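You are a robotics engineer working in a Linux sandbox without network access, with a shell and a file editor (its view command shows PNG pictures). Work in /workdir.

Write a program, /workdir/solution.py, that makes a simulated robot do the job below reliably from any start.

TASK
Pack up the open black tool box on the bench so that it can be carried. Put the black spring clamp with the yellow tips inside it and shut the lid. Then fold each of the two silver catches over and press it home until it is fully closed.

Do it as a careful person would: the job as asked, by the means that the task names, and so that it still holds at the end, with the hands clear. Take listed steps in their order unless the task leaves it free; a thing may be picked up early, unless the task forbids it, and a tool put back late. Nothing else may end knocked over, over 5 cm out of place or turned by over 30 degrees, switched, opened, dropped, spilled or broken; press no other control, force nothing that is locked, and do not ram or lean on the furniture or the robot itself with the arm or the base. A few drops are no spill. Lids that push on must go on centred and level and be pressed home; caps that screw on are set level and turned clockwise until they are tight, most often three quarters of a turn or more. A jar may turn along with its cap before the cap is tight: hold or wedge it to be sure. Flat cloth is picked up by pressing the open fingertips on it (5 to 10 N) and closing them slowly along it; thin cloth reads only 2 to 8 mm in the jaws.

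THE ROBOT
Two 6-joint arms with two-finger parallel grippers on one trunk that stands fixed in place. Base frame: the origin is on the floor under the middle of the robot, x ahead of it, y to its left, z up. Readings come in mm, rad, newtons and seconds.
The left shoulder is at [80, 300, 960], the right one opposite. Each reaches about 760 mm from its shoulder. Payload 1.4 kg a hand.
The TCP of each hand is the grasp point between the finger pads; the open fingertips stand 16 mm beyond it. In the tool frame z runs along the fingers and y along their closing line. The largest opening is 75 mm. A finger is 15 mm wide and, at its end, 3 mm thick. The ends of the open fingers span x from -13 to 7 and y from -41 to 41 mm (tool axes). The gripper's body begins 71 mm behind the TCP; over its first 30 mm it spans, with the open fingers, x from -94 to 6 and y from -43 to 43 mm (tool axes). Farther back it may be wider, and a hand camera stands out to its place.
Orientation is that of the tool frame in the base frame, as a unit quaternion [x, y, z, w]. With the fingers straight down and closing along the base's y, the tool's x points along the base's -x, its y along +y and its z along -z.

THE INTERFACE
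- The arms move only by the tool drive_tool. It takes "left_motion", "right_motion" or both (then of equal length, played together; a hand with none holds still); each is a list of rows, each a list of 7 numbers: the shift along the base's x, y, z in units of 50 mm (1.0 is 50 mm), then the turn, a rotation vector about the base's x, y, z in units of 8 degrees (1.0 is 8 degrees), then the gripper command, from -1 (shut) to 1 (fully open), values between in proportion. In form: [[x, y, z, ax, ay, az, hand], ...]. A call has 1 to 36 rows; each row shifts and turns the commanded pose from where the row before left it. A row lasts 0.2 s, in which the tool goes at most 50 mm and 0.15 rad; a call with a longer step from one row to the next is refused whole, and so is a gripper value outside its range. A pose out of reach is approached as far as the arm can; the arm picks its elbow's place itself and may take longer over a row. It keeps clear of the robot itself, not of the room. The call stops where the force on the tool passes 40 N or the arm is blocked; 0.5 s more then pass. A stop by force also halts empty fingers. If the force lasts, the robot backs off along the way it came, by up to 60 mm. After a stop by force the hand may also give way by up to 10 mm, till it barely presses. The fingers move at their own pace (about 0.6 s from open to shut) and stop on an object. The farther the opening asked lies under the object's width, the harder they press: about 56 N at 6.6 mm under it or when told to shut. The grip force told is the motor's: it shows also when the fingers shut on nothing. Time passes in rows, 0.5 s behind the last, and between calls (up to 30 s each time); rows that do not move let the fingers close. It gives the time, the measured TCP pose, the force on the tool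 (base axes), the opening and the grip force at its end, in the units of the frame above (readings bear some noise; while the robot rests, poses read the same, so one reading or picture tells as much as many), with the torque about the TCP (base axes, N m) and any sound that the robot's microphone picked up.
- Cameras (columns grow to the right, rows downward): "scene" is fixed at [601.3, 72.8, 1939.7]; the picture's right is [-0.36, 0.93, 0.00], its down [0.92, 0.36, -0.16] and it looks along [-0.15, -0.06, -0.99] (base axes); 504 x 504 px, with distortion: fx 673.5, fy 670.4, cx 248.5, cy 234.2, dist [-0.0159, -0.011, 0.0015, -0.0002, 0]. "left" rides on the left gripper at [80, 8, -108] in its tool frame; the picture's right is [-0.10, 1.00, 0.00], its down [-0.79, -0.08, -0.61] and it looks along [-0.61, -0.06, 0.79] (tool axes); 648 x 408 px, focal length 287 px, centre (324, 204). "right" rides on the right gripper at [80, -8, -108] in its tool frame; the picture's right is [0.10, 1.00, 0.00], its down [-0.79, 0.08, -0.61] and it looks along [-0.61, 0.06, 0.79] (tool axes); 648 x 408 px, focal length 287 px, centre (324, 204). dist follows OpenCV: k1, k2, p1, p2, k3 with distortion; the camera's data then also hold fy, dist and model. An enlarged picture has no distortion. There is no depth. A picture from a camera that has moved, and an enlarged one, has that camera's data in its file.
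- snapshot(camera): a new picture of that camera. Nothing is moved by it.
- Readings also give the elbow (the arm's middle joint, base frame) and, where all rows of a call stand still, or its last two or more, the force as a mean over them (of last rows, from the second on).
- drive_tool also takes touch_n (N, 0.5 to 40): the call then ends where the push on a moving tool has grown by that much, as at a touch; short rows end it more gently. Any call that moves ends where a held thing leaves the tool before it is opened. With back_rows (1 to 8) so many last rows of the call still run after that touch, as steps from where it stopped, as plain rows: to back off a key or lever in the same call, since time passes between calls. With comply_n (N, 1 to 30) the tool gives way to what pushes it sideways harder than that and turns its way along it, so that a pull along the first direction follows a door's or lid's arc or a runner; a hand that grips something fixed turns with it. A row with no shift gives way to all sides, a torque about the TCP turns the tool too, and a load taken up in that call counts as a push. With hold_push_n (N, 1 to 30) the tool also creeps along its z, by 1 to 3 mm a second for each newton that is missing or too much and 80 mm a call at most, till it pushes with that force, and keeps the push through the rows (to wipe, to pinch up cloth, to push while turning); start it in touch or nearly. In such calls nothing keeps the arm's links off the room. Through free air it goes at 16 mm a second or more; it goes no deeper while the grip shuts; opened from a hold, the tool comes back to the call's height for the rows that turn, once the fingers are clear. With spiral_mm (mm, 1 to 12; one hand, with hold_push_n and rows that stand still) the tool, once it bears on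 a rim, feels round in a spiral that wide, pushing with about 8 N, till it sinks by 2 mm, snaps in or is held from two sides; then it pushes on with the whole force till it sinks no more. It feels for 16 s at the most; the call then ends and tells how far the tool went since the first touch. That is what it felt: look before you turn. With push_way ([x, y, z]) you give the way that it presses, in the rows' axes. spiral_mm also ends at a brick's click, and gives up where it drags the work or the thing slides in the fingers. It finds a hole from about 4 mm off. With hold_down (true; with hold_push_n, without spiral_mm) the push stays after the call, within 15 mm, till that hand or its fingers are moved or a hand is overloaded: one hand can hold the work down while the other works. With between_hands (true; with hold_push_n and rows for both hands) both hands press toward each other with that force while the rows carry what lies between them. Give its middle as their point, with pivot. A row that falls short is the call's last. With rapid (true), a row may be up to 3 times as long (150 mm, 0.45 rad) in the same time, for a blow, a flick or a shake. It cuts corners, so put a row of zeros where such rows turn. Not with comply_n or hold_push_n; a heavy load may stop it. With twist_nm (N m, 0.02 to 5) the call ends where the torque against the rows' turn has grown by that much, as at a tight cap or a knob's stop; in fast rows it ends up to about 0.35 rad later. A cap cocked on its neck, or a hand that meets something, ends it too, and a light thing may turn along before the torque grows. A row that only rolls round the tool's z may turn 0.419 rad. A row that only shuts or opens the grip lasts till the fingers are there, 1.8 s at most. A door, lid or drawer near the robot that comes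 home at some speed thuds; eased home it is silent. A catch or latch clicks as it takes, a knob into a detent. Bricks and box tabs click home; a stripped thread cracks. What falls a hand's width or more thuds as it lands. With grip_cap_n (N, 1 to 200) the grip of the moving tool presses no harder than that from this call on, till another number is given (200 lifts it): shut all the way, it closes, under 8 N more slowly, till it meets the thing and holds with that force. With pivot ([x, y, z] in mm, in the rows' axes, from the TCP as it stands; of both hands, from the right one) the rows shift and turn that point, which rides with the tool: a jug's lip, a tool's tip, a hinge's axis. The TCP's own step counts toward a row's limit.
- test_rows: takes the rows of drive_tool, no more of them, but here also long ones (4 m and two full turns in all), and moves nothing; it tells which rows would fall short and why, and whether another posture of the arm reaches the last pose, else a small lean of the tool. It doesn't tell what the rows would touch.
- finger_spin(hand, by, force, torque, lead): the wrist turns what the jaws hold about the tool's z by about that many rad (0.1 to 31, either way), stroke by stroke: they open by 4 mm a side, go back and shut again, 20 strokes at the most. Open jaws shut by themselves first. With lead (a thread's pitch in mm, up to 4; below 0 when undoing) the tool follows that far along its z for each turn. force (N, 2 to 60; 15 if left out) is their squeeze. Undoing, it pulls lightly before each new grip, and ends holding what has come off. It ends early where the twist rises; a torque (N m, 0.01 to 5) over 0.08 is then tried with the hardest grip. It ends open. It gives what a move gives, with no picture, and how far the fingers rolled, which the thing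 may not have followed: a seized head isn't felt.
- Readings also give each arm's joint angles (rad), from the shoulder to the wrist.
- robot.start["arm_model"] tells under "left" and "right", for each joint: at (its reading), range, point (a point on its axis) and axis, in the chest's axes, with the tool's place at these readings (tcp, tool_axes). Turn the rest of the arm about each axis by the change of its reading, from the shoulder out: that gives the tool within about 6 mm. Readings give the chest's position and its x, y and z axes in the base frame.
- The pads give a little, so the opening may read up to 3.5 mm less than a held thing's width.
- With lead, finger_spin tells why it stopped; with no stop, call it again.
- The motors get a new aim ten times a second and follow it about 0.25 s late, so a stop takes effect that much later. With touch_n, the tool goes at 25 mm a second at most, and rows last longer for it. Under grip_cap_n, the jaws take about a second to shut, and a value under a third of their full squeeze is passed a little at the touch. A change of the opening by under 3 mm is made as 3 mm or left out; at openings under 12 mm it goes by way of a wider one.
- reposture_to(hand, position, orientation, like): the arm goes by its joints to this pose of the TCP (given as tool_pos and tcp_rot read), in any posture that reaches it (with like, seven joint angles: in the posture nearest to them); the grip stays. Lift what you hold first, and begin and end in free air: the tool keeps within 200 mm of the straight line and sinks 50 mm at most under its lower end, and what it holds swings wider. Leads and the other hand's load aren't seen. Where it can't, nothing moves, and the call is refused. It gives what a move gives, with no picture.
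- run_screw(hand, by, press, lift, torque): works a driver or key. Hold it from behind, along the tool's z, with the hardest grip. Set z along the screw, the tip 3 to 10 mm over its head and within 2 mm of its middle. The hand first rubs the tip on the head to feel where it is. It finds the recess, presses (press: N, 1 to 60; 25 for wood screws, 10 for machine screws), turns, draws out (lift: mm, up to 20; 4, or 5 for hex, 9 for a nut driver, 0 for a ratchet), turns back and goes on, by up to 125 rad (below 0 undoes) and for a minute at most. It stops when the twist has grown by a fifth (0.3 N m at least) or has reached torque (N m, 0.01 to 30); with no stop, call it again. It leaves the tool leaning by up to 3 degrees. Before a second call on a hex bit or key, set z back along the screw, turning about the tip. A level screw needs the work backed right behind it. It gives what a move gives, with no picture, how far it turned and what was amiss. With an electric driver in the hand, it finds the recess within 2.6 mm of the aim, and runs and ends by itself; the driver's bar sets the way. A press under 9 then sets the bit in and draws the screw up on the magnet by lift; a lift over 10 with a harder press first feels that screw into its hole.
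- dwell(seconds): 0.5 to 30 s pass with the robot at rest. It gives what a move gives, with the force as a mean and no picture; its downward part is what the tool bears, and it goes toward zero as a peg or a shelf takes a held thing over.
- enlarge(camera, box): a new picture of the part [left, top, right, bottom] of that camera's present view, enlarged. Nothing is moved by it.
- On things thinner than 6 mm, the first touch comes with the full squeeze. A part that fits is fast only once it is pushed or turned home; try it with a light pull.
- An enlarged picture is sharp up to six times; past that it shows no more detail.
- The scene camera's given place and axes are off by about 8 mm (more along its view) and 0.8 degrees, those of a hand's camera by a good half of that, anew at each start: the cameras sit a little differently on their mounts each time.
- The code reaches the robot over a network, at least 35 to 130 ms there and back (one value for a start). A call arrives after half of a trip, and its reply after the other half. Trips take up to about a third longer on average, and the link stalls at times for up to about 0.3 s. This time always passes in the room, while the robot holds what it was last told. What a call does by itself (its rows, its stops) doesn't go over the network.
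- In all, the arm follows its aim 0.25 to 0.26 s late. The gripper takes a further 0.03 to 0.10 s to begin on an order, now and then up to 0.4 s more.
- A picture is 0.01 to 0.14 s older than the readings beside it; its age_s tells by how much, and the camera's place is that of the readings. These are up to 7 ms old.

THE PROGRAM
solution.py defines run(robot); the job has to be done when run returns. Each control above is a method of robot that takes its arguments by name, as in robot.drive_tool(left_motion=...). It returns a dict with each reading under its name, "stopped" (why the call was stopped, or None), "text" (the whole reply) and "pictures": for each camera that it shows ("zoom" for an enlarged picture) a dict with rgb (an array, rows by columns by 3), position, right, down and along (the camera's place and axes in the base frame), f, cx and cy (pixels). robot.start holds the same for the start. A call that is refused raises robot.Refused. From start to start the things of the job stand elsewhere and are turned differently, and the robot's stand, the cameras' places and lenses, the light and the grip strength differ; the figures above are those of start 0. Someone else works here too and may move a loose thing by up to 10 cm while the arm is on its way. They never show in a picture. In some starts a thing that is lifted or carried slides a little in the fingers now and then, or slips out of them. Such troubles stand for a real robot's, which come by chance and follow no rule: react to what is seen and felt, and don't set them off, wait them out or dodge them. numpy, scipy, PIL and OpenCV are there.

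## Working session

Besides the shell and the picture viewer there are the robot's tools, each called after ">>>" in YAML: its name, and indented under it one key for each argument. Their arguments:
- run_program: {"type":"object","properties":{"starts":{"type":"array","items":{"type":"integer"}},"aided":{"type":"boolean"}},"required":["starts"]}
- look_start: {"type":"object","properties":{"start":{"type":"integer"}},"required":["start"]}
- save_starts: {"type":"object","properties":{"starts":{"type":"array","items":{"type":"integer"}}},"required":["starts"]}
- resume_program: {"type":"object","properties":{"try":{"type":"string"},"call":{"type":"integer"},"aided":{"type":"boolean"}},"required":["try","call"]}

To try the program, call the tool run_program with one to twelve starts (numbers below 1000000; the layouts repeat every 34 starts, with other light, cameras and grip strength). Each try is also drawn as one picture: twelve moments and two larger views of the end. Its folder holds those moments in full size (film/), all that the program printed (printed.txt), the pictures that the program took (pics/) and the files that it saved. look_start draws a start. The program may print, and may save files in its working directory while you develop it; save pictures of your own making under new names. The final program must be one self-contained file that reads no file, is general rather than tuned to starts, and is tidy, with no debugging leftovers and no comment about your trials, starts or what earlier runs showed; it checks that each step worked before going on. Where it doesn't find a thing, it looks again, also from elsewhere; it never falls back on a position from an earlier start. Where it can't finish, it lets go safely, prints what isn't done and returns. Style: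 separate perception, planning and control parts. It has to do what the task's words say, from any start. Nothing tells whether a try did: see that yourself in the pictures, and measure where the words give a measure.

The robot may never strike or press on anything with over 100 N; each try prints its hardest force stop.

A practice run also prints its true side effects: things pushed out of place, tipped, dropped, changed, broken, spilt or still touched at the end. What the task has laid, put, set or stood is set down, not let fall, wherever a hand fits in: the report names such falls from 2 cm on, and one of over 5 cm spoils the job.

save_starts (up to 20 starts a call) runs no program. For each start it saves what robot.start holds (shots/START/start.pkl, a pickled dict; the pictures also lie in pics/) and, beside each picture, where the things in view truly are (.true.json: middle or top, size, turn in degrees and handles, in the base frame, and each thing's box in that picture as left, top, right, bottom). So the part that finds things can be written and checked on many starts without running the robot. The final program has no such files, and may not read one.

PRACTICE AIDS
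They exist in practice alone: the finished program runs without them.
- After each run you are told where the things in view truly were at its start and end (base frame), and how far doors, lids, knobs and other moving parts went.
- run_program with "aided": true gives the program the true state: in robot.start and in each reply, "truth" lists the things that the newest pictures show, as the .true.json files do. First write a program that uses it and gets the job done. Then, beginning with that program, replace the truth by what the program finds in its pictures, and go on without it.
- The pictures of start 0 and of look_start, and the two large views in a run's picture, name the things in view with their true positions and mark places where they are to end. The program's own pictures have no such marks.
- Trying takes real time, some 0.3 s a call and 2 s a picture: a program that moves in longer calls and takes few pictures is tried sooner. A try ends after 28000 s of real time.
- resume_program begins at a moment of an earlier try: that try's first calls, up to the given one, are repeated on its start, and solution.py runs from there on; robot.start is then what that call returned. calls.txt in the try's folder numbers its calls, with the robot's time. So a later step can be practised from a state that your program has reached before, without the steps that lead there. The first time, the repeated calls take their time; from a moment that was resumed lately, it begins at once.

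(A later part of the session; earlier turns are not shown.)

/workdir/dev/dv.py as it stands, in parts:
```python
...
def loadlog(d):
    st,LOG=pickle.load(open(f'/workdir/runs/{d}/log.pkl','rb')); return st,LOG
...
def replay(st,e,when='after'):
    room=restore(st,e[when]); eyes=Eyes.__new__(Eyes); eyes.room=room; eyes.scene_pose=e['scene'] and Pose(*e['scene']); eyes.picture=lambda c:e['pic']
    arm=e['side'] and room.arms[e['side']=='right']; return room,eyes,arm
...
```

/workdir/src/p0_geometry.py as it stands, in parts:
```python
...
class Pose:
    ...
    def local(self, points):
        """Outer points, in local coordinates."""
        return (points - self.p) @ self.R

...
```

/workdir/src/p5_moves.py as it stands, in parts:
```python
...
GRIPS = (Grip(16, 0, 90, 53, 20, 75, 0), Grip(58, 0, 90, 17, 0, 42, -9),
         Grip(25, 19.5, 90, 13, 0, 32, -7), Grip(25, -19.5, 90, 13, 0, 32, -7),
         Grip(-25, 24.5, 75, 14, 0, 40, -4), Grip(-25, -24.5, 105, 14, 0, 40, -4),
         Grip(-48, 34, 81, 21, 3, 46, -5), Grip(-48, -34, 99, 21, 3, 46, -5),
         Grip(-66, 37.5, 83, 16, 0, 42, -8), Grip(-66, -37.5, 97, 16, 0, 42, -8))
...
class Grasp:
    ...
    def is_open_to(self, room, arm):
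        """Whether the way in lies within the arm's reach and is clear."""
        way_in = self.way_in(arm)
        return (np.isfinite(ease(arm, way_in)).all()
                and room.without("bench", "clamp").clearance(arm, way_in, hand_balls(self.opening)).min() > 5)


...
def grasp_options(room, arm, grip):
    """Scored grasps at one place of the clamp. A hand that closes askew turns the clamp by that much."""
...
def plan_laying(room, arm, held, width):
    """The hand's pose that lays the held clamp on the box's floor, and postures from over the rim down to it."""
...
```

```bash
cd /workdir; cat src/p0_geometry.py src/p1_shapes.py src/p3_finding.py src/p3b_eyes.py
```

```text
"""Packs the tool box: clamp in, lid shut, both catches folded over and pressed home.

Lengths are in mm. The box frame has its origin on the bench under the middle of the box,
x along the box, y toward the catches and z up. The clamp frame has its origin on the bench
under the clamp's rivet and x toward the jaws.
"""
from collections import namedtuple
from contextlib import suppress
from copy import copy
from functools import partial

import cv2
import numpy as np
from scipy.spatial.transform import Rotation

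# =============================================================================== geometry

X, Y, Z = np.eye(3)


def unit(v):
    v = np.asarray(v, float)
    return v / np.maximum(np.linalg.norm(v, axis=-1, keepdims=True), 1e-12)


def dot(a, b):
    return (a * b).sum(-1)


def turn(vector):
    """The rotation matrix of a rotation vector (rad)."""
    return Rotation.from_rotvec(vector).as_matrix()


def turn_vector(matrix):
    return Rotation.from_matrix(matrix).as_rotvec()


def grid(*axes):
    """All combinations of the given values, one in each row."""
    return np.stack([a.ravel() for a in np.meshgrid(*axes, indexing="ij")], -1).astype(float)


def resample(corners, spacing):
    """Evenly spaced points along a polyline, and its direction at each."""
    corners = np.asarray(corners, float)
    ends = np.r_[0, np.cumsum(np.linalg.norm(np.diff(corners[:, :3], axis=0), axis=1))]
    count = max(1, round(ends[-1] / spacing))
    at = (np.arange(count) + 0.5) * ends[-1] / count
    points = np.stack([np.interp(at, ends, column) for column in corners.T], -1)
    return points, unit(np.diff(corners[:, :3], axis=0))[np.searchsorted(ends, at) - 1]


class Pose:
    """A position and an orientation, or an array of them."""

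    def __init__(self, position=(0, 0, 0), axes=np.eye(3)):
        self.p = np.asarray(position, float)
        self.R = np.asarray(axes, float)

    @staticmethod
    def flat(x, y, z, yaw):
        return Pose((x, y, z), turn(yaw * Z))

    @property
    def yaw(self):
        return np.arctan2(self.R[..., 1, 0], self.R[..., 0, 0])

    def at(self, point):
        """One local point, in outer coordinates."""
        return self.p + (self.R @ np.asarray(point, float)[..., None])[..., 0]

    def place(self, points):
        """A list of local points, in outer coordinates."""
        return self.p[..., None, :] + np.asarray(points, float) @ np.swapaxes(self.R, -1, -2)

    def local(self, points):
        """Outer points, in local coordinates."""
        return (points - self.p) @ self.R

    def __matmul__(self, inner):
        return Pose(self.at(inner.p), self.R @ inner.R)

    def __getitem__(self, index):
        return Pose(self.p[index], np.broadcast_to(self.R, self.p.shape + (3,))[index])

    def inverse(self):
        back = np.swapaxes(self.R, -1, -2)
        return Pose(-(back @ self.p[..., None])[..., 0], back)

    def shifted(self, shift):
        return Pose(self.p + shift, self.R)

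    def nudged(self, change):
        """Shifted by change[:3] and turned on the spot by change[3:], both in outer axes."""
        return Pose(self.p + change[..., :3], turn(change[..., 3:]) @ self.R)

    def change_to(self, other):
        return np.r_[other.p - self.p, turn_vector(other.R @ self.R.T)]

    def distance_to(self, other, radius):
        """How far at most the points within a radius go on the way to another pose."""
        change = self.change_to(other)
        return np.linalg.norm(change[:3]) + radius * np.linalg.norm(change[3:])


# ================================================================================= shapes

BENCH_HEIGHT = 860.0
BOX_HALF_LENGTH, BOX_HALF_WIDTH, BOX_HEIGHT, BOX_FLOOR = 196.0, 100.5, 121.5, 6.0
BOX_TAPER, BOX_WALL = 5.7, 4.0
LID_HINGE, LID_OPEN = (0.0, -106.0, 124.0), 105.0
LID_HALF_LENGTH, LID_DEPTH, LID_HEIGHT = 199.0, 207.0, 54.0
LID_HANDLE = (-85.0, 90.0, 50.0), (85.0, 120.0, 82.0)
CATCH_PLACES, CATCH_HINGE, CATCH_OPEN = (-112.0, 112.0), (107.0, 91.0), 100.0
CATCH_HALF_WIDTH, CATCH_LENGTH, CATCH_FACE = 16.6, 62.0, 7.0
FULL_OPENING = 75.0
FINGERTIP = np.array([0.0, 0.0, 16.0])

# A finger's sections: tool z, lowest tool x and thickness. Its other edge runs straight along FINGER_EDGE.
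FINGER = np.array([(16, -5, 2.1), (8, -12.2, 3.6), (0, -18.7, 5.1), (-11, -25.5, 7), (-28, -36.6, 14.1),
                   (-42, -60, 20), (-52, -96, 21), (-66, -96, 21)])
FINGER_EDGE = 6.4

# Middle lines of one half of the clamp: x, y, z and radius.
CLAMP_ARM = np.array([(-70, 35, 12, 6), (-40, 28.5, 12, 7), (-15, 22, 12, 7), (5, 20, 12, 6.5), (33, 19.5, 12, 6.5),
                      (50, 14, 12, 6.5)])
CLAMP_SLEEVE = np.array([(-83, 40.3, 12, 7), (-38, 36.1, 12, 7)])
CLAMP_JAWS = np.array([(49, 0, 12, 8.5), (68, 0, 12, 8.5)])
CLAMP_LEVEL = 12.0
MIRROR = np.array([1, -1, 1, 1])


def lid_pose(box, angle):
    """The lid's frame: origin on the hinge, y toward its front edge, z out of its top."""
    return box @ Pose(LID_HINGE, turn(np.radians(angle) * X))


def catch_pose(box, place, angle):
    """A catch's frame: origin on its hinge, z along the plate, y out of the face that is pressed."""
    return box @ Pose((place, *CATCH_HINGE), turn(-np.radians(angle) * X))


def finger_points(opening):
    """Points on the outer faces of both fingers, in the tool frame."""
    return np.array([(x, side * (opening / 2 + thickness), z)
                     for side in (-1, 1) for z, low, thickness in FINGER
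                     for x in np.linspace(low, FINGER_EDGE, int((FINGER_EDGE - low) / 18) + 2)])


def clamp_balls():
    """The clamp as balls (x, y, z, radius) in its own frame."""
    lines = (CLAMP_ARM, CLAMP_ARM * MIRROR, CLAMP_SLEEVE, CLAMP_SLEEVE * MIRROR, CLAMP_JAWS)
    return np.vstack([resample(line, 9)[0] for line in lines] + [(0, y, CLAMP_LEVEL, 10) for y in (-6, 6)])




# The share of its edges that a thing has to show, where it is expected or after a search.
BOX_SEEN, CLAMP_SEEN, CLAMP_FOUND, CLAMP_SEEN_FROM_ABOVE = 0.55, 0.47, 0.55, 0.62


class Sighting:
    """Where a thing was seen, how the camera is truly turned against its reading, and how well that fits."""

    def __init__(self, pose, twist, fit):
        self.pose, self.twist, self.support, self.count = pose, twist, fit.support, fit.count
        self.merit = fit.merit


def best_of(sightings):
    return max(sightings, key=lambda sighting: sighting.merit)


def locate(view, pivot, edges_for, guess, spread, guesses=None):
    """Fits a level thing near a guess. The spread is of its x, y, z and yaw and of the camera's turn about a pivot."""

    def thing(x):
        return Pose(guess.p + x[..., :3], turn(x[..., 3:4] * Z) @ guess.R)

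    def camera_for(x):
        twist = turn(x[..., 4:])
        return thing(x).inverse() @ Pose(pivot + twist @ (view.pose.p - pivot), twist @ view.pose.R)

    fit = fit_model(view, edges_for, camera_for, spread, guesses)
    return Sighting(thing(fit.x), turn(fit.x[4:]), fit)


def fit_mount(view, hand, opening):
    """The camera's true place on the hand, from where it sees the fingers, and how well that fits."""
    mount, edges = hand.inverse() @ view.pose, finger_edges(opening)
    fit = fit_model(view, lambda camera: edges, mount.nudged, (4, 4, 4, 0.007, 0.007, 0.007))
    return mount.nudged(fit.x), fit.support


def hide_hand(view, hand, opening):
    for side in (-1, 1):
        view.hide(hand.place([(x, side * (opening / 2 + y), z) for z, low, thickness in FINGER
                              for x in (low, FINGER_EDGE) for y in (0, thickness)]))
    view.hide(hand.place(grid([-96, FINGER_EDGE], [-55, 55], [-64, -100])))


def hide_box(view, box, lid, catches):
    for solid in box_solids(lid):
        view.hide(box.place(solid))
    for place, angle in zip(CATCH_PLACES, catches):
        plate = grid([-CATCH_HALF_WIDTH, CATCH_HALF_WIDTH], [CATCH_FACE], [0, CATCH_LENGTH])
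        view.hide(catch_pose(box, place, angle).place(plate))


def search_box(view, lid, catches):
    """Looks for the box all over the part of the bench that the arms reach, in the scene camera's view."""
    middle = Pose((560, 0, BENCH_HEIGHT))
    guesses = grid(np.arange(-180, 181, 12), np.arange(-240, 241, 12), [0], np.radians(np.arange(-36, 37, 4)), [0], [0], [0])
    look = box_edges(view, lid, catches)
    rough = locate(view, middle.p, look, middle, (150, 150, 5, 0.5, 0.002, 0.002, 0.002), guesses)
    return locate(view, rough.pose.p, look, rough.pose, (10, 10, 10, 0.03, 0.01, 0.01, 0.001))


def plan_view(view, centre, half_size, cell):
    """A picture's maps and usable part as seen from straight above on a level square; rows run along y."""
    steps = np.arange(-half_size, half_size + cell / 2, cell)
    points = centre + np.stack([*np.meshgrid(steps, steps), np.zeros((len(steps), len(steps)))], -1)
    pixels = view.project(points)
    return points, sample(view.maps, pixels), view.shows(pixels)


def clamp_guesses(view, centre, half_size, channels, count=4, cell=3.0):
    """The poses around a point at which the picture looks most like the clamp."""
    points, maps, usable = plan_view(view, centre + CLAMP_LEVEL * Z, half_size + 90, cell)
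    narrow = cv2.morphologyEx(maps, cv2.MORPH_BLACKHAT, cv2.getStructuringElement(cv2.MORPH_ELLIPSE, (11, 11)))
    narrow = cv2.GaussianBlur(np.clip(narrow[..., :2] / [1.0, 0.7], 0, 1) * usable[..., None], (0, 0), 1.0)
    lines = {SHADE: (CLAMP_ARM[1:], CLAMP_ARM[1:] * MIRROR), YELLOW: (CLAMP_SLEEVE, CLAMP_SLEEVE * MIRROR, CLAMP_JAWS)}
    yaws, reach = np.radians(np.arange(0, 360, 6)), int(100 / cell)
    scores = np.zeros((len(yaws),) + usable.shape)
    for channel in channels:
        for line in lines[channel]:
            spots = resample(line, 4)[0][:, :3]
            for score, yaw in zip(scores, yaws):
                columns, rows, _ = np.round(spots @ turn(yaw * Z).T / cell).astype(int).T + reach
                kernel = np.zeros((2 * reach + 1,) * 2)
                np.add.at(kernel, (rows, columns), 1 / len(spots))
                score += cv2.filter2D(narrow[..., channel], -1, kernel, borderType=cv2.BORDER_CONSTANT)
    guesses = []
    for _ in range(count):
        index, row, column = np.unravel_index(np.argmax(scores), scores.shape)
        guesses.append(Pose.flat(*points[row, column, :2], centre[2], yaws[index]))
        alike = np.cos(yaws - yaws[index]) > 0.85
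        scores[alike, max(row - 8, 0):row + 9, max(column - 8, 0):column + 9] = 0
    return guesses


def search_clamp(view, pivot, centre, half_size, twist, in_box=False):
    """Looks for the clamp around a point of the bench or, by its yellow parts alone, of the box's floor."""
    channels = (YELLOW,) if in_box else (SHADE, YELLOW)
    edges_for = clamp_edges(view)
    spread = 8, 8, 6, 0.08, twist, twist, 0.001
    return best_of(locate(view, guess.p if pivot is None else pivot, edges_for, guess, spread)
                   for guess in clamp_guesses(view, centre, half_size, channels))


def find_litter(view, clamp, half_size=160.0, cell=4.0):
    """Balls over whatever else stands out from the bench around the clamp."""
    points, maps, usable = plan_view(view, clamp.p + 9 * Z, half_size, cell)
    white = (60 * (maps[..., BLUE] - 3)).clip(0, 255).astype(np.uint8)
    filled = np.where(usable, white, np.median(white[usable])).astype(np.uint8)
    contrast = (white - cv2.medianBlur(filled, 15).astype(float)) / 60
    marked = (usable & ((contrast > 0.25) | (contrast < -0.6))).astype(np.uint8)
    spots = points[cv2.erode(marked, np.ones((3, 3))) > 0]
    balls = np.pad(spots, ((0, 0), (0, 1)), constant_values=8.0)
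    balls = balls[ball_gap(balls[:, None], place_balls(clamp, clamp_balls())) > 3]
    return balls[np.unique(np.round(balls[:, :2] / 7), axis=0, return_index=True)[1]]


class Eyes:
    """The cameras. The room is mapped as the fixed camera sees it; a hand's camera tells where that hand is in it."""

    def __init__(self, robot, room):
        self.robot, self.room, self.scene_pose = robot, room, None
        for arm in room.arms:
            self.check_mount(arm, robot.start["pictures"][arm.side])

    @staticmethod
    def check_mount(arm, picture):
        """Learns where the camera sits on a hand from a picture of its open fingers, unless that is well known."""
        if arm.mount_support < 0.8 and arm.opening > FULL_OPENING - 5:
            mount, support = fit_mount(View(picture), arm.kinematics.forward(arm.angles), arm.opening)
            if support > max(arm.mount_support, 0.5):
                arm.mount, arm.mount_support = mount, support

    def picture(self, camera):
        return self.robot.snapshot(camera=camera)["pictures"][camera]

    def view(self, arm=None, picture=None):
        """A view from a hand's camera or else from the fixed one, with the robot masked out."""
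        picture = picture or self.picture(arm.side if arm else "scene")
        view = View(picture, arm.pose @ arm.mount if arm else self.scene_pose)
        for each in self.room.arms:
            if each is arm:
                hide_hand(view, arm.pose, arm.opening)
            else:
                view.hide_balls(each.balls(each.angles, np.vstack([hand_balls(each.opening), each.load])), 14)
        return view

    def find_box(self):
        """Finds the box from above; its standing on the bench sets the fixed camera right."""
        view = self.view()
        seen = search_box(view, self.room.lid, self.room.catches)
        if seen.support < BOX_SEEN:
            return False
        self.room.box = Pose((*seen.pose.p[:2], BENCH_HEIGHT), seen.pose.R)
        self.scene_pose = Pose(self.room.box.p + seen.twist @ (view.pose.p - seen.pose.p), seen.twist @ view.pose.R)
        return True

    def watch_box(self, lids=()):
        """Follows the box from above, where its lid may also stand at other angles; gives those that fit well."""
        view, box = self.view(), self.room.box
        sightings = {lid: best_of(locate(view, box.p, box_edges(view, lid, self.room.catches), box,
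                                         (shift, shift, 0.1, shift / 300, 1e-4, 1e-4, 1e-4)) for shift in (4, 60))
                     for lid in {self.room.lid, *lids}}
        best = best_of(sightings.values())
        if best.support < BOX_SEEN:
            return list(sightings)
        if box.distance_to(best.pose, BOX_HALF_LENGTH) > 4:
            self.room.box = Pose((*best.pose.p[:2], BENCH_HEIGHT), best.pose.R)
        return [lid for lid, seen in sightings.items() if seen.merit > best.merit / 2]

    def sight_box(self, arm, doubt, lids=(), picture=None):
        """Sets a hand right, which may be off by about `doubt` mm, by how its camera sees the box.

        Of the angles that the lid may stand at, it is taken to be at the one that fits best.
        """
        picture = picture or self.picture(arm.side)
        self.check_mount(arm, picture)
        view, hand, room = self.view(arm, picture), arm.pose, self.room
        spread = doubt * np.array([1, 1, 0.7, 0.001, 0.003, 0.003, 0.003])
        sightings = {lid: locate(view, hand.p, box_edges(view, lid, room.catches), room.box, spread)
                     for lid in lids or [room.lid]}
        lid, seen = max(sightings.items(), key=lambda item: item[1].support)
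        if seen.support < BOX_SEEN or seen.count < 100:
            return False
        room.lid = lid
        arm.correct(room.box @ seen.pose.inverse() @ Pose(hand.p, seen.twist @ hand.R))
        return True

    def find_clamp(self, arm=None):
        """Searches a new view for the clamp: in the box, then on the bench around it."""
        view, room = self.view(arm), self.room
        pivot, twist = (arm.pose.p, 0.01) if arm else (None, 0.001)
        inside = search_clamp(view, pivot, room.box.at(BOX_FLOOR * Z), BOX_HALF_LENGTH, twist, in_box=True)
        hide_box(view, room.box, room.lid, room.catches)
        outside = search_clamp(view, pivot, room.box.at(150 * Y), 330, twist)
        seen = best_of([inside, outside])
        if seen.support < (CLAMP_SEEN if arm else CLAMP_SEEN_FROM_ABOVE) or seen.count < 40:
            return False
        floor = BENCH_HEIGHT + BOX_FLOOR * room.is_in_box(seen.pose.p)
        room.clamp = Pose((*seen.pose.p[:2], floor), seen.pose.R)
        if not arm and not room.is_in_box(seen.pose.p):
            room.litter = find_litter(view, room.clamp)
        return True

    def sight_clamp(self, arm):
        """Looks at the clamp from close by. The box, if it shows, and the clamp's lying flat set the hand right."""
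        picture, room = self.picture(arm.side), self.room
        self.sight_box(arm, 10, picture=picture)
        view, hand = self.view(arm, picture), arm.pose
        hide_box(view, room.box, room.lid, room.catches)
        near = locate(view, hand.p, clamp_edges(view), room.clamp, (8, 8, 6, 0.06, 0.012, 0.012, 0.001))
        far = search_clamp(view, hand.p, room.clamp.p, 130, 0.012)
        seen = far if far.support > max(near.support + 0.12, CLAMP_FOUND) and far.count > 35 else near
        if seen.support < CLAMP_SEEN or seen.count < 20:
            return False
        rise = (room.clamp.p[2] - seen.pose.p[2]) * Z
        arm.correct(Pose(hand.p + rise, seen.twist @ hand.R))
        room.clamp = seen.pose.shifted(rise)
        return True

    def held_pose(self, arm, guess):
        """How the clamp sits in a hand, in the tool frame; None if it is not seen there.

        Between the pads it can hardly do more than slide along them and turn about their closing line.
        """
        def slid(x):
            return Pose().nudged(x) @ guess

        view = self.view(arm)
        fit = fit_model(view, clamp_edges(view), lambda x: slid(x).inverse() @ arm.mount, (4, 1.5, 4, 0.08, 0.1, 0.08))
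        return slid(fit.x) if fit.support > CLAMP_SEEN and fit.count > 40 else None
```

```bash
cd /workdir/dev; cat dv.py t.py t3.py sm.py log.py; ls ../runs/027_start28
```

```text
import glob,json,pickle,time
exec(''.join(open(f).read() for f in sorted(glob.glob('/workdir/src/p*.py'))))
np.set_printoptions(precision=1,suppress=True,linewidth=200)
def loadpic(path):
    c=json.load(open(path.replace('.png','.json'))); c['rgb']=cv2.imread(path)[:,:,::-1].copy(); return c
def things(s): return {x['name']:x for x in json.load(open(f'/workdir/shots/{s}/pics/000_scene.true.json'))['things']}
def start(s): return pickle.load(open(f'/workdir/shots/{s}/start.pkl','rb'))
def draw(pic,view,edges,cam,sc=1.5,crop=None,text='',gamma=.6):
    im=cv2.resize((255*(pic['rgb']/255.)**gamma).astype(np.uint8),None,fx=sc,fy=sc,interpolation=cv2.INTER_CUBIC)
    px=view.project(edges.points,cam); ok=view.shows(px); e=edges[ok]; px=px[ok]
    if len(px):
      off,st=edge_offsets(view,e,px,e.normals(view,cam),3)
      for p,o,s in zip(px,off,st):
        cv2.circle(im,tuple(np.round(((p+.5)*sc-.5)*16).astype(int).tolist()),18,(0,255,0) if abs(o)<1.5 and s>.2 else (255,0,0),-1,cv2.LINE_AA,4)
    if crop is not None:
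        x0,y0,x1,y1=[int(c*sc) for c in crop]; im=np.pad(im,((600,600),(600,600),(0,0)))[y0+600:y1+600,x0+600:x1+600].copy()
    cv2.putText(im,text,(4,14),0,.45,(0,255,255)); return im
def sheet(ims,nc,path='/workdir/pics/m.png'):
    h=max(i.shape[0] for i in ims); w=max(i.shape[1] for i in ims)
    ims=[np.pad(i,((0,h-i.shape[0]),(0,w-i.shape[1]),(0,0))) for i in ims]; ims+=[0*ims[0]]*(-len(ims)%nc)
    cv2.imwrite(path,np.vstack([np.hstack(ims[i:i+nc]) for i in range(0,len(ims),nc)])[:,:,::-1])
def deg(x): x=np.array(x,float); x[...,3:]=np.degrees(x[...,3:]); return x
def loadlog(d):
    st,LOG=pickle.load(open(f'/workdir/runs/{d}/log.pkl','rb')); return st,LOG
def tr(e,name):
    for t in e['truth'] or []:
        if t['name']==name: return t
def true_box(st): return Pose((*tr(st,'tool box')['centre'][:2],860.))
def mounts(st,LOG):
    M={}
    for side in ('left','right'):
        fs=[]
        for e in LOG:
            if e['side']==side and e['w']>70:
                v=View(e['pic']); m=Pose(*e['pose']).inverse()@v.pose; ed=finger_edges(e['w'])
                fs.append(fit_model(v,lambda c:ed,m.nudged,[4,4,4,.007,.007,.007]))
        if fs:
            best=sorted(fs,key=lambda f:-f.support)[:3]; M[side]=(m.nudged(np.mean([f.x for f in best],0)),fs)
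    return M
def hide_hand(v,hand,w):
    for side in (-1,1):
        P=np.array([(x,side*(w/2+t*k),z) for z,low,t in FINGER for x in (low,7) for k in (0,1)]); v.hide(hand.place(P))
    v.hide(hand.place(grid([-96,7],[-55,55],[-64,-100])))
def restore(st,state):
    arms=[Arm(st,'left'),Arm(st,'right')]; room=Room(arms,state['box'] and Pose(*state['box'])); room.clamp=state['clamp'] and Pose(*state['clamp']); room.lid=state['lid']; room.catches=list(state['catches']); room.litter=state['litter']
    for a,d in zip(arms,state['arms']):
        for k,v in d.items(): setattr(a,k,Pose(*v) if isinstance(v,tuple) else (v if v.ndim else v.item()))
    return room
def replay(st,e,when='after'):
    room=restore(st,e[when]); eyes=Eyes.__new__(Eyes); eyes.room=room; eyes.scene_pose=e['scene'] and Pose(*e['scene']); eyes.picture=lambda c:e['pic']
    arm=e['side'] and room.arms[e['side']=='right']; return room,eyes,arm
def overlay(st,e,sc=1,crop=None):
    room,eyes,arm=replay(st,e); v=eyes.view(arm); cam=room.box.inverse()@v.pose; ed=[box_edges(v,room.lid,room.catches)(cam).placed(room.box)]
    if room.clamp: ed.append(clamp_edges(v)(room.clamp.inverse()@v.pose).placed(room.clamp))
    if arm:
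        full=View(e['pic'],v.pose); ed=Edges.join(ed); ed=ed[v.shows(v.project(ed.points))]; ed=[ed,finger_edges(arm.opening).placed(arm.pose)]; v=full
    return draw(e['pic'],v,Edges.join(ed),v.pose,sc,crop,f"p{e['n']} {e['name']} {e['side']}")
def show(run,ns,nc=2,sc=1.1):
    st,LOG=loadlog(run); sheet([overlay(st,e,sc) for n in ns for e in LOG if e['n']==n],nc)
from dv import *
import sys
def tclamp(t): return Pose.flat(*t['handles'][0][:2],860,np.radians(t['yaw']))@Pose((43,0,0))
def pen(box): return place_balls(box,np.array([(160,y,9,9) for y in range(125,250,8)],float))
for s in map(int,sys.argv[1:]):
    st=start(s); T=things(s); arms=[Arm(st,'left'),Arm(st,'right')]; L=arms[0]
    room=Room(arms,Pose((*T['tool box']['centre'][:2],860.))); room.clamp=tclamp(T['spring clamp']); room.litter=pen(room.box)
    for a in arms: a.angles=plan_lift(a)[-1]
    t=time.time(); L.angles=plan_look(room,L,room.box.at((0,100,80)),450,(.3,-1,-.6))
    try: g=plan_grasp(room,L,[])
    except Mishap as e: print(s,e); continue
    l=plan_laying(room,L,g.held,g.width); cl=g.snug@g.held; lay=room.box.inverse()@l.pose@g.held
    print(s,'site',g.held.inverse().p[:2].round(),'lean',round(np.degrees(np.arcsin(g.snug.R[2,1]))),'tilt',round(np.degrees(np.arccos(-g.snug.R[2,2]))),'skew',round((np.degrees(cl.yaw-room.clamp.yaw)+180)%360-180),'gap',round(room.without('bench','clamp').clearance(L,g.way_in(L),hand_balls(g.opening)).min()),'lift',round(plan_lifting(room,L,g.snug,g.held,g.width).cost,1),'lay',round(l.cost,1),round(np.degrees(np.arccos(min(1,lay.R[2,2])))),round(time.time()-t,1))
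from dv import *
import sys
def tclamp(t): return Pose.flat(*t['handles'][0][:2],860,np.radians(t['yaw']))@Pose((43,0,0))
def pen(box): return place_balls(box,np.array([(160,y,9,9) for y in range(125,250,8)],float))
rng=np.random.default_rng(int(sys.argv[1])); n=bad=0
for s in map(int,sys.argv[2:]):
  for rep in range(3):
    st=start(s); T=things(s); arms=[Arm(st,'left'),Arm(st,'right')]; L=arms[0]
    room=Room(arms,Pose((*T['tool box']['centre'][:2],860.))); c=tclamp(T['spring clamp']); room.litter=pen(room.box)
    for k in range(200):
        d=rng.uniform(30,100); a=rng.uniform(0,6.28); cc=c.nudged(np.r_[d*np.cos(a),d*np.sin(a),0,0,0,rng.normal()*.2])
        B=place_balls(cc,clamp_balls()); loc=room.box.local(B[:,:3])
        if loc[:,1].max()<275 and loc[:,0].min()>-228 and room.gap(B,('bench',))>5 and ball_gap(B,room.litter)>0 and loc[:,0].max()<230: break
    else: continue
    room.clamp=cc
    for a in arms: a.angles=plan_lift(a)[-1]
    t=time.time(); L.angles=plan_look(room,L,room.box.at((0,100,80)),450,(.3,-1,-.6)); n+=1
    try: g=plan_grasp(room,L,[])
    except Mishap as e: bad+=1; print(s,'box',room.box.p[:2],'from',room.box.local(c.p)[:2],'to',room.box.local(cc.p)[:2],round(np.degrees(cc.yaw)),round(d),'reach',round(np.linalg.norm(cc.p[:2]-[80,300])),e,flush=True); continue
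print(bad,n)
import sys,glob,re
for d in sorted(sum([glob.glob(f'/workdir/runs/{a}*') for a in sys.argv[1:]],[])):
    L=open(d+'/dbg.txt').read().split('\n'); out=[]; box=None; step=''; sup={}
    for l in L:
        m=re.match(r'\[(\d+)\] (\w+) ?(\w*)',l)
        if m and m[2] in('take_clamp','lay_clamp','put_clamp_back','lower_lid','push_lid','close_catch','stand_clear','draw_back'): out.append({'take_clamp':'T','lay_clamp':'L','put_clamp_back':'PUTBACK','lower_lid':'lid','push_lid':'p'+m[3],'close_catch':'c'+m[3],'stand_clear':'end','draw_back':'BACK'}[m[2]])
        if 'grasp site' in l: out.append('g'+''.join(re.findall(r'site (\[.*?\]) lean (\S+) tilt (\S+)',l)[0][:1]).replace('.','').replace('  ',' ').replace('[ ','['))
        if 'raised in' in l and (not out or out[-1]!='!'+l.split(': ',1)[1][8:60]): out.append('!'+l.split(': ',1)[1][8:60])
        if '!! call' in l: out.append(('K' if 'click' in l else '')+('b' if 'blocked' in l else '')+('F' if 'force on the tool' in l else '')+('' if any(k in l for k in('click','blocked','force on the tool')) else l[10:90]))
        if re.search(r'(sight_clamp|find_clamp|find_box).*-> False',l) or re.search(r'held_pose.*-> None',l): out.append('no:'+l.split()[1])
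        m=re.search(r'held_pose left -> \[(.*?)\]',l)
        if m:
            v=[float(x) for x in m[1].split()]
            if max(map(abs,v))>7: out.append(f'slide{[round(x) for x in v]}')
        m=re.search(r'TRUE box \[(.*?)\]',l)
        if m:
            b=[float(x) for x in m[1].split()]
            if box and max(abs(b[0]-box[0]),abs(b[1]-box[1]))>2.5: out.append(f'box{b[0]-box[0]:+.0f}{b[1]-box[1]:+.0f}')
            box=b
        m=re.search(r'sight_box \w+ -> True lid (\S+)',l)
        if m and m[1] not in('105.0','0.0'): out.append('LID'+m[1])
        m=re.search(r'\] (find_box|watch_box|find_clamp|sight_clamp|held_pose).*?\[\(([\d.]+), \d+',l)
        if m: sup[m[1]]=min(sup.get(m[1],1),float(m[2]))
    print(d.split('/')[-1][4:],' '.join(out),'|',*[f"{k[0]+k.split('_')[1][0]}{v:.2f}".replace('0.','.') for k,v in sup.items()],open(d+'/printed.txt').read().strip()[:200])


# ---- development logging (never in the final file)
import pickle as _pk, time as _tm, traceback as _tb
np.set_printoptions(precision=1, suppress=True, linewidth=220)
_F = open("dbg.txt", "w"); _LOG = []; _CALLS = []; _T = {}; _S = {"n": 0, "pic": 0}
def _w(*a): print(*a, file=_F, flush=True)
def _deg(x): x = np.array(x, float); x[..., 3:] = np.degrees(x[..., 3:]); return x
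class _Proxy:
    def __init__(s, r): s.r = r; s.start = r.start; s.Refused = r.Refused; s.truth(r.start)
    def truth(s, rep):
        for t in rep.get("truth") or []: _T[t["name"]] = t
    def drive_tool(s, **k):
        rep = s.r.drive_tool(**k); _S["n"] += 1; _S["rep"] = rep
        extra = [l for l in rep["text"].split("\n") if l and not l.startswith(("left_", "right_", "chest", "clock", "truth"))]
        extra = [l for l in extra if "joints allow" not in l and "stops so far" not in l]
        if extra: _w("   !! call", _S["n"], extra)
        _CALLS.append(dict(n=_S["n"], rows=k, rep={a: b for a, b in rep.items() if a not in ("pictures", "truth")}))
        return rep
    def snapshot(s, camera):
        rep = s.r.snapshot(camera=camera); _S["n"] += 1; _S["pic"] += 1; s.truth(rep); _S["picture"] = rep["pictures"][camera]; _S["cam"] = camera; _S["truth"] = rep.get("truth"); return rep
    def __getattr__(s, n): return getattr(s.r, n)
def _state(room):
    return dict(box=room.box and (room.box.p, room.box.R), clamp=room.clamp and (room.clamp.p, room.clamp.R), lid=room.lid, catches=list(room.catches), litter=room.litter,
                arms=[{k: ((v.p, v.R) if isinstance(v, Pose) else np.copy(v)) for k, v in a.__dict__.items() if k not in ("kinematics", "side")} for a in room.arms])
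def _true(room):
    out = ""
    if "tool box" in _T:
        tb = Pose.flat(*_T["tool box"]["centre"][:2], 860, 0); out += f"TRUE box {tb.p[:2]} {_T['tool box'].get('yaw')}"
        out += " " + str([_T[n].get("now") for n in ("tool box lid", "tool box right catch", "tool box left catch") if n in _T])
        if "spring clamp" in _T and room.clamp is not None:
            t = _T["spring clamp"]; c = Pose.flat(*t["handles"][0][:2], 860, np.radians(t["yaw"])) @ Pose((43, 0, 0))
            out += f" clamp err {_deg((tb.inverse() @ c).change_to(room.box.inverse() @ room.clamp))[[0, 1, 5]]}"
    return out
_locate, _fitm = locate, fit_model
def fit_model(*a, **k):
    f = _fitm(*a, **k); _S.setdefault("fits", []).append((round(float(f.support), 2), f.count, round(f.merit))); return f
def _eye(name):
    f = getattr(Eyes, name)
    def g(self, *a, **k):
        before = _state(self.room); sp = self.scene_pose; _S["fits"] = []; arm = a[0] if a and isinstance(a[0], Arm) else None; h = arm and arm.pose; t = _tm.process_time()
        r = f(self, *a, **k)
        if arm:
            m = arm.kinematics.forward(arm.angles).inverse() @ View(_S["picture"]).pose; d = np.linalg.norm(np.abs(m.p) - [80, 8, 108])
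        if name != "held_pose": show = r
        else: show = r and _deg(a[1].change_to(r))
        if name == "sight_box": show = f"{r} lid {self.room.lid}"
        _w(f"  [{_S['n']}/p{_S['pic']}] {name} {arm.side if arm else ''} -> {show}", sorted(_S["fits"], key=lambda f: -f[2])[:3], f"hand+={_deg(h.change_to(arm.pose))}" if arm else "", _true(self.room), f"{_tm.process_time() - t:.1f}s")
        _LOG.append(dict(name=name, n=_S["pic"], side=arm and arm.side, pic=_S["picture"], before=before, after=_state(self.room), scene=sp and (sp.p, sp.R), truth=_S["truth"], args=[(x.p, x.R) if isinstance(x, Pose) else x for x in a if not isinstance(x, Arm)]))
        return r
    setattr(Eyes, name, g)
for _n in [n for n, v in Eyes.__dict__.items() if callable(v) and n not in ("__init__", "picture", "view", "check_mount")]: _eye(_n)
def _step(name):
    f = getattr(Packer, name)
    def g(self, *a, **k):
        _w(f"[{_S['n']}] {name}", *[x.side if isinstance(x, Arm) else x for x in a if isinstance(x, (Arm, int))])
        try: return f(self, *a, **k)
        except Exception as e: _w(f"  raised in {name}: {e!r}"); raise
    setattr(Packer, name, g)
for _n in [n for n, v in Packer.__dict__.items() if callable(v) and n not in ("__init__", "persist", "stand_off", "go_to_lookout", "press", "home_in", "look_at_clamp", "check_hold")]: _step(_n)
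_follow, _grip, _drive, _press, _pg, _pl = Rig.follow, Rig.set_grip, Rig.play, Rig.press, plan_grasp, Packer.lay_clamp
def _fol(self, arm, postures, speed, *a, **k):
    _follow(self, arm, postures, speed, *a, **k); e = _deg(arm.pose_at(postures[-1]).change_to(arm.pose))
    _w(f"    [{_S['n']}] follow {arm.side[0]} at {self.room.box.local(arm.pose.p).round()} err {e[:3]} {np.linalg.norm(e[3:]):.1f}d F {np.round(_S['rep'][arm.side + '_force'])} w {arm.opening:.0f}", "touch" if k.get("touching") else "")
def _gr(self, arm, opening, *a, **k): _grip(self, arm, opening, *a, **k); _w(f"    [{_S['n']}] grip {arm.side[0]} {opening:.0f} -> {arm.opening:.1f}")
def _dr(self, ways, *a, **k):
    try: _drive(self, ways, *a, **k)
    finally: _CALLS[-1]["aims"] = {a.side: a.aim.copy() for a in self.room.arms}; _CALLS[-1]["press"] = _S.get("press")
    if _S.get("press"): _w(f"     [{_S['n']}] press", *[f"{a.side[0]} {self.room.box.local(a.pose.at(FINGERTIP))} F {np.round(_S['rep'][a.side + '_force'])} off {np.linalg.norm(a.kinematics.forward(a.aim).p - a.kinematics.forward(a.angles).p):.0f}" for a in ways])
def _pr(self, ways, *a, **k):
    _S["press"] = True; _w("    press axes", *[(a.pose.R[:, 2] * 100).round() for a in ways])
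    try: return _press(self, ways, *a, **k)
    finally: _S["press"] = False
def plan_grasp(room, arm, *a):
    g = _pg(room, arm, *a); _w("    grasp site", g.held.inverse().p[:2].round(), "lean", round(np.degrees(np.arcsin(g.snug.R[2, 1]))), "tilt", round(np.degrees(np.arccos(-g.snug.R[2, 2]))), "clamp", room.box.local(room.clamp.p), round(np.degrees(room.clamp.yaw)), "litter", len(room.litter)); return g
Rig.follow, Rig.set_grip, Rig.play, Rig.press = _fol, _gr, _dr, _pr
_run = run
def run(robot):
    try: _run(_Proxy(robot))
    except Exception: _w(_tb.format_exc()); print(_tb.format_exc()[-600:])
    finally: _pk.dump((robot.start, _LOG), open("log.pkl", "wb")); _pk.dump(_CALLS, open("calls.pkl", "wb"))
calls.pkl
calls.txt
dbg.txt
film
film.png
log.pkl
pics
printed.txt
solution.py
```

```bash
cd /workdir/dev; export OMP_NUM_THREADS=1; python3 sm.py 027 | cut -c1-330; python3 t.py 28
cat > /tmp/a.py <<'E'
from dv import *
st,LOG=loadlog('027_start28')
e=[e for e in LOG if e['name']=='find_clamp'][0]
room,eyes,_=replay(st,e,'after'); L=room.arms[0]
print(room.box.p,room.clamp.p,np.degrees(room.clamp.yaw),L.shift,np.degrees(L.wrist_error),len(room.litter))
print(room.box.local(room.litter[:,:3])[:,:2].round().tolist())
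for g in GRIPS:
    o=grasp_options(room,L,g); print(g,len(o),sum(x.is_open_to(room,L) for s,x in o), [bool(plan_laying(room,L,x.held,x.width)) for s,x in o[:5]])
E
PYTHONPATH=. python3 /tmp/a.py; nproc
```

```text
start23 T g[-20 -23] L lid p5 K c0 K c1 box+5+2 K end | fb.83 wb.80 fc.90 sc.59 hp.70 
start24 T g[24 0]  18 ['stopped in row 12 (left hand): the held thing left the tool; the commanded !a move was cut short (stopped in row 12 (left hand): BACK T g[-19 23] L lid p5 K c0 K c1 box+4+2 Kb end | fb.76 wb.75 fc.81 sc.81 hp.69 
start25 T g[19 -1] L lid p5 K c0 K c1 box+4-2 Kb end | fb.80 wb.80 fc.80 sc.70 hp.77 
start26 T g[22 0] L lid p5 K c0 K c1 box+4+2 K end | fb.77 wb.77 fc.78 sc.73 hp.88 
start27 T g[23 -0] L lid p5 K c0 K c1 box+5+6 K end | fb.78 wb.67 fc.82 sc.82 hp.85 
start28 T !the clamp lies where the hand cannot take it') BACK T !the clamp lies where the hand cannot take it') BACK T !the clamp lies where the hand cannot take it') BACK T !the clamp lies where the hand cannot take it') BACK T !the clamp lies where the hand cannot take it') BACK T !the clamp lies where the hand cannot take it
Not done: shutting the lid (a step before it is not done).
Not done: closing the near catch (a step before it is 
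start29 T g[-32 26] L lid p5 K box+0+3 c0 K c1 K end | fb.77 wb.78 fc.76 sc.75 hp.71 
start30 T g[24 0] L lid p5 K c0 K c1 box+4+4 K end | fb.85 wb.83 fc.87 sc.80 hp.84 
start32 T g[24 -0] L lid p5 K c0 K c1 K end | fb.83 wb.81 fc.90 sc.80 hp.83 
start33 T g[-50 34] L slide[0, 9, -2, 2, -1, -7] lid p5 K c0 K c1 box+5+0 K end | fb.84 wb.77 fc.92 sc.60 hp.64 
28 site [-33.  26.] lean 8 tilt 36 skew 0 gap 29 lift 0.3 lay 32.0 22 4.4
1Traceback (most recent call last):
  File "/tmp/a.py", line 1, in <module>
    from dv import *
  File "/workdir/dev/dv.py", line 2, in <module>
    exec(''.join(open(f).read() for f in sorted(glob.glob('/workdir/src/p*.py'))))
    ~~~~^^^^^^^^^^^^^^^^^^^^^^^^^^^^^^^^^^^^^^^^^^^^^^^^^^^^^^^^^^^^^^^^^^^^^^^^^^
  File "<string>", line 12, in <module>
ModuleNotFoundError: No module named 'cv2'
```

View /workdir/shots/28/pics/000_scene.png

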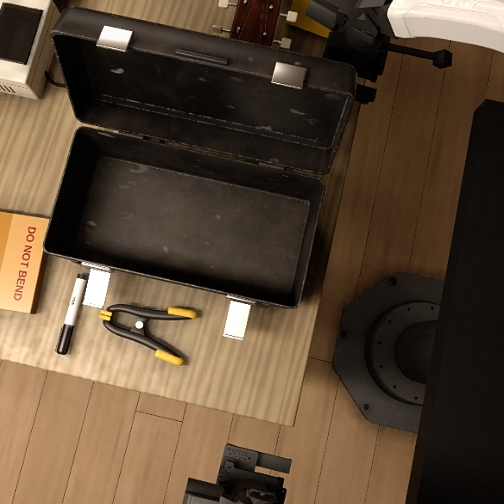

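```bash
cd /workdir/dev; export OMP_NUM_THREADS=1; echo $PYTHONPATH; PYTHONPATH=.:$PYTHONPATH python3 /tmp/a.py
```

```text
[629.2 -90.4 860. ] [670.1  89.3 860. ] -2.4997948492812427 [ 2.5 -2.7  7.3] [ 0.   0.   0.  -3.7  1.   0.3] 11
[[149.0, 240.0], [153.0, 216.0], [153.0, 224.0], [153.0, 228.0], [153.0, 236.0], [153.0, 244.0], [161.0, 176.0], [161.0, 180.0], [161.0, 188.0], [161.0, 196.0], [161.0, 200.0]]
Grip(x=16, y=0, heading=90, width=53, span=20, opening=75, merit=0) 1 0 [True]
Grip(x=58, y=0, heading=90, width=17, span=0, opening=42, merit=-9) 0 0 []
Grip(x=25, y=19.5, heading=90, width=13, span=0, opening=32, merit=-7) 0 0 []
Grip(x=25, y=-19.5, heading=90, width=13, span=0, opening=32, merit=-7) 0 0 []
Grip(x=-25, y=24.5, heading=75, width=14, span=0, opening=40, merit=-4) 30 30 [False, False, False, False, False]
Grip(x=-25, y=-24.5, heading=105, width=14, span=0, opening=40, merit=-4) 0 0 []
Grip(x=-48, y=34, heading=81, width=21, span=3, opening=46, merit=-5) 32 32 [False, False, False, False, False]
Grip(x=-48, y=-34, heading=99, width=21, span=3, opening=46, merit=-5) 0 0 []
Grip(x=-66, y=37.5, heading=83, width=16, span=0, opening=42, merit=-8) 51 51 [False, False, False, False, False]
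Grip(x=-66, y=-37.5, heading=97, width=16, span=0, opening=42, merit=-8) 0 0 []
```

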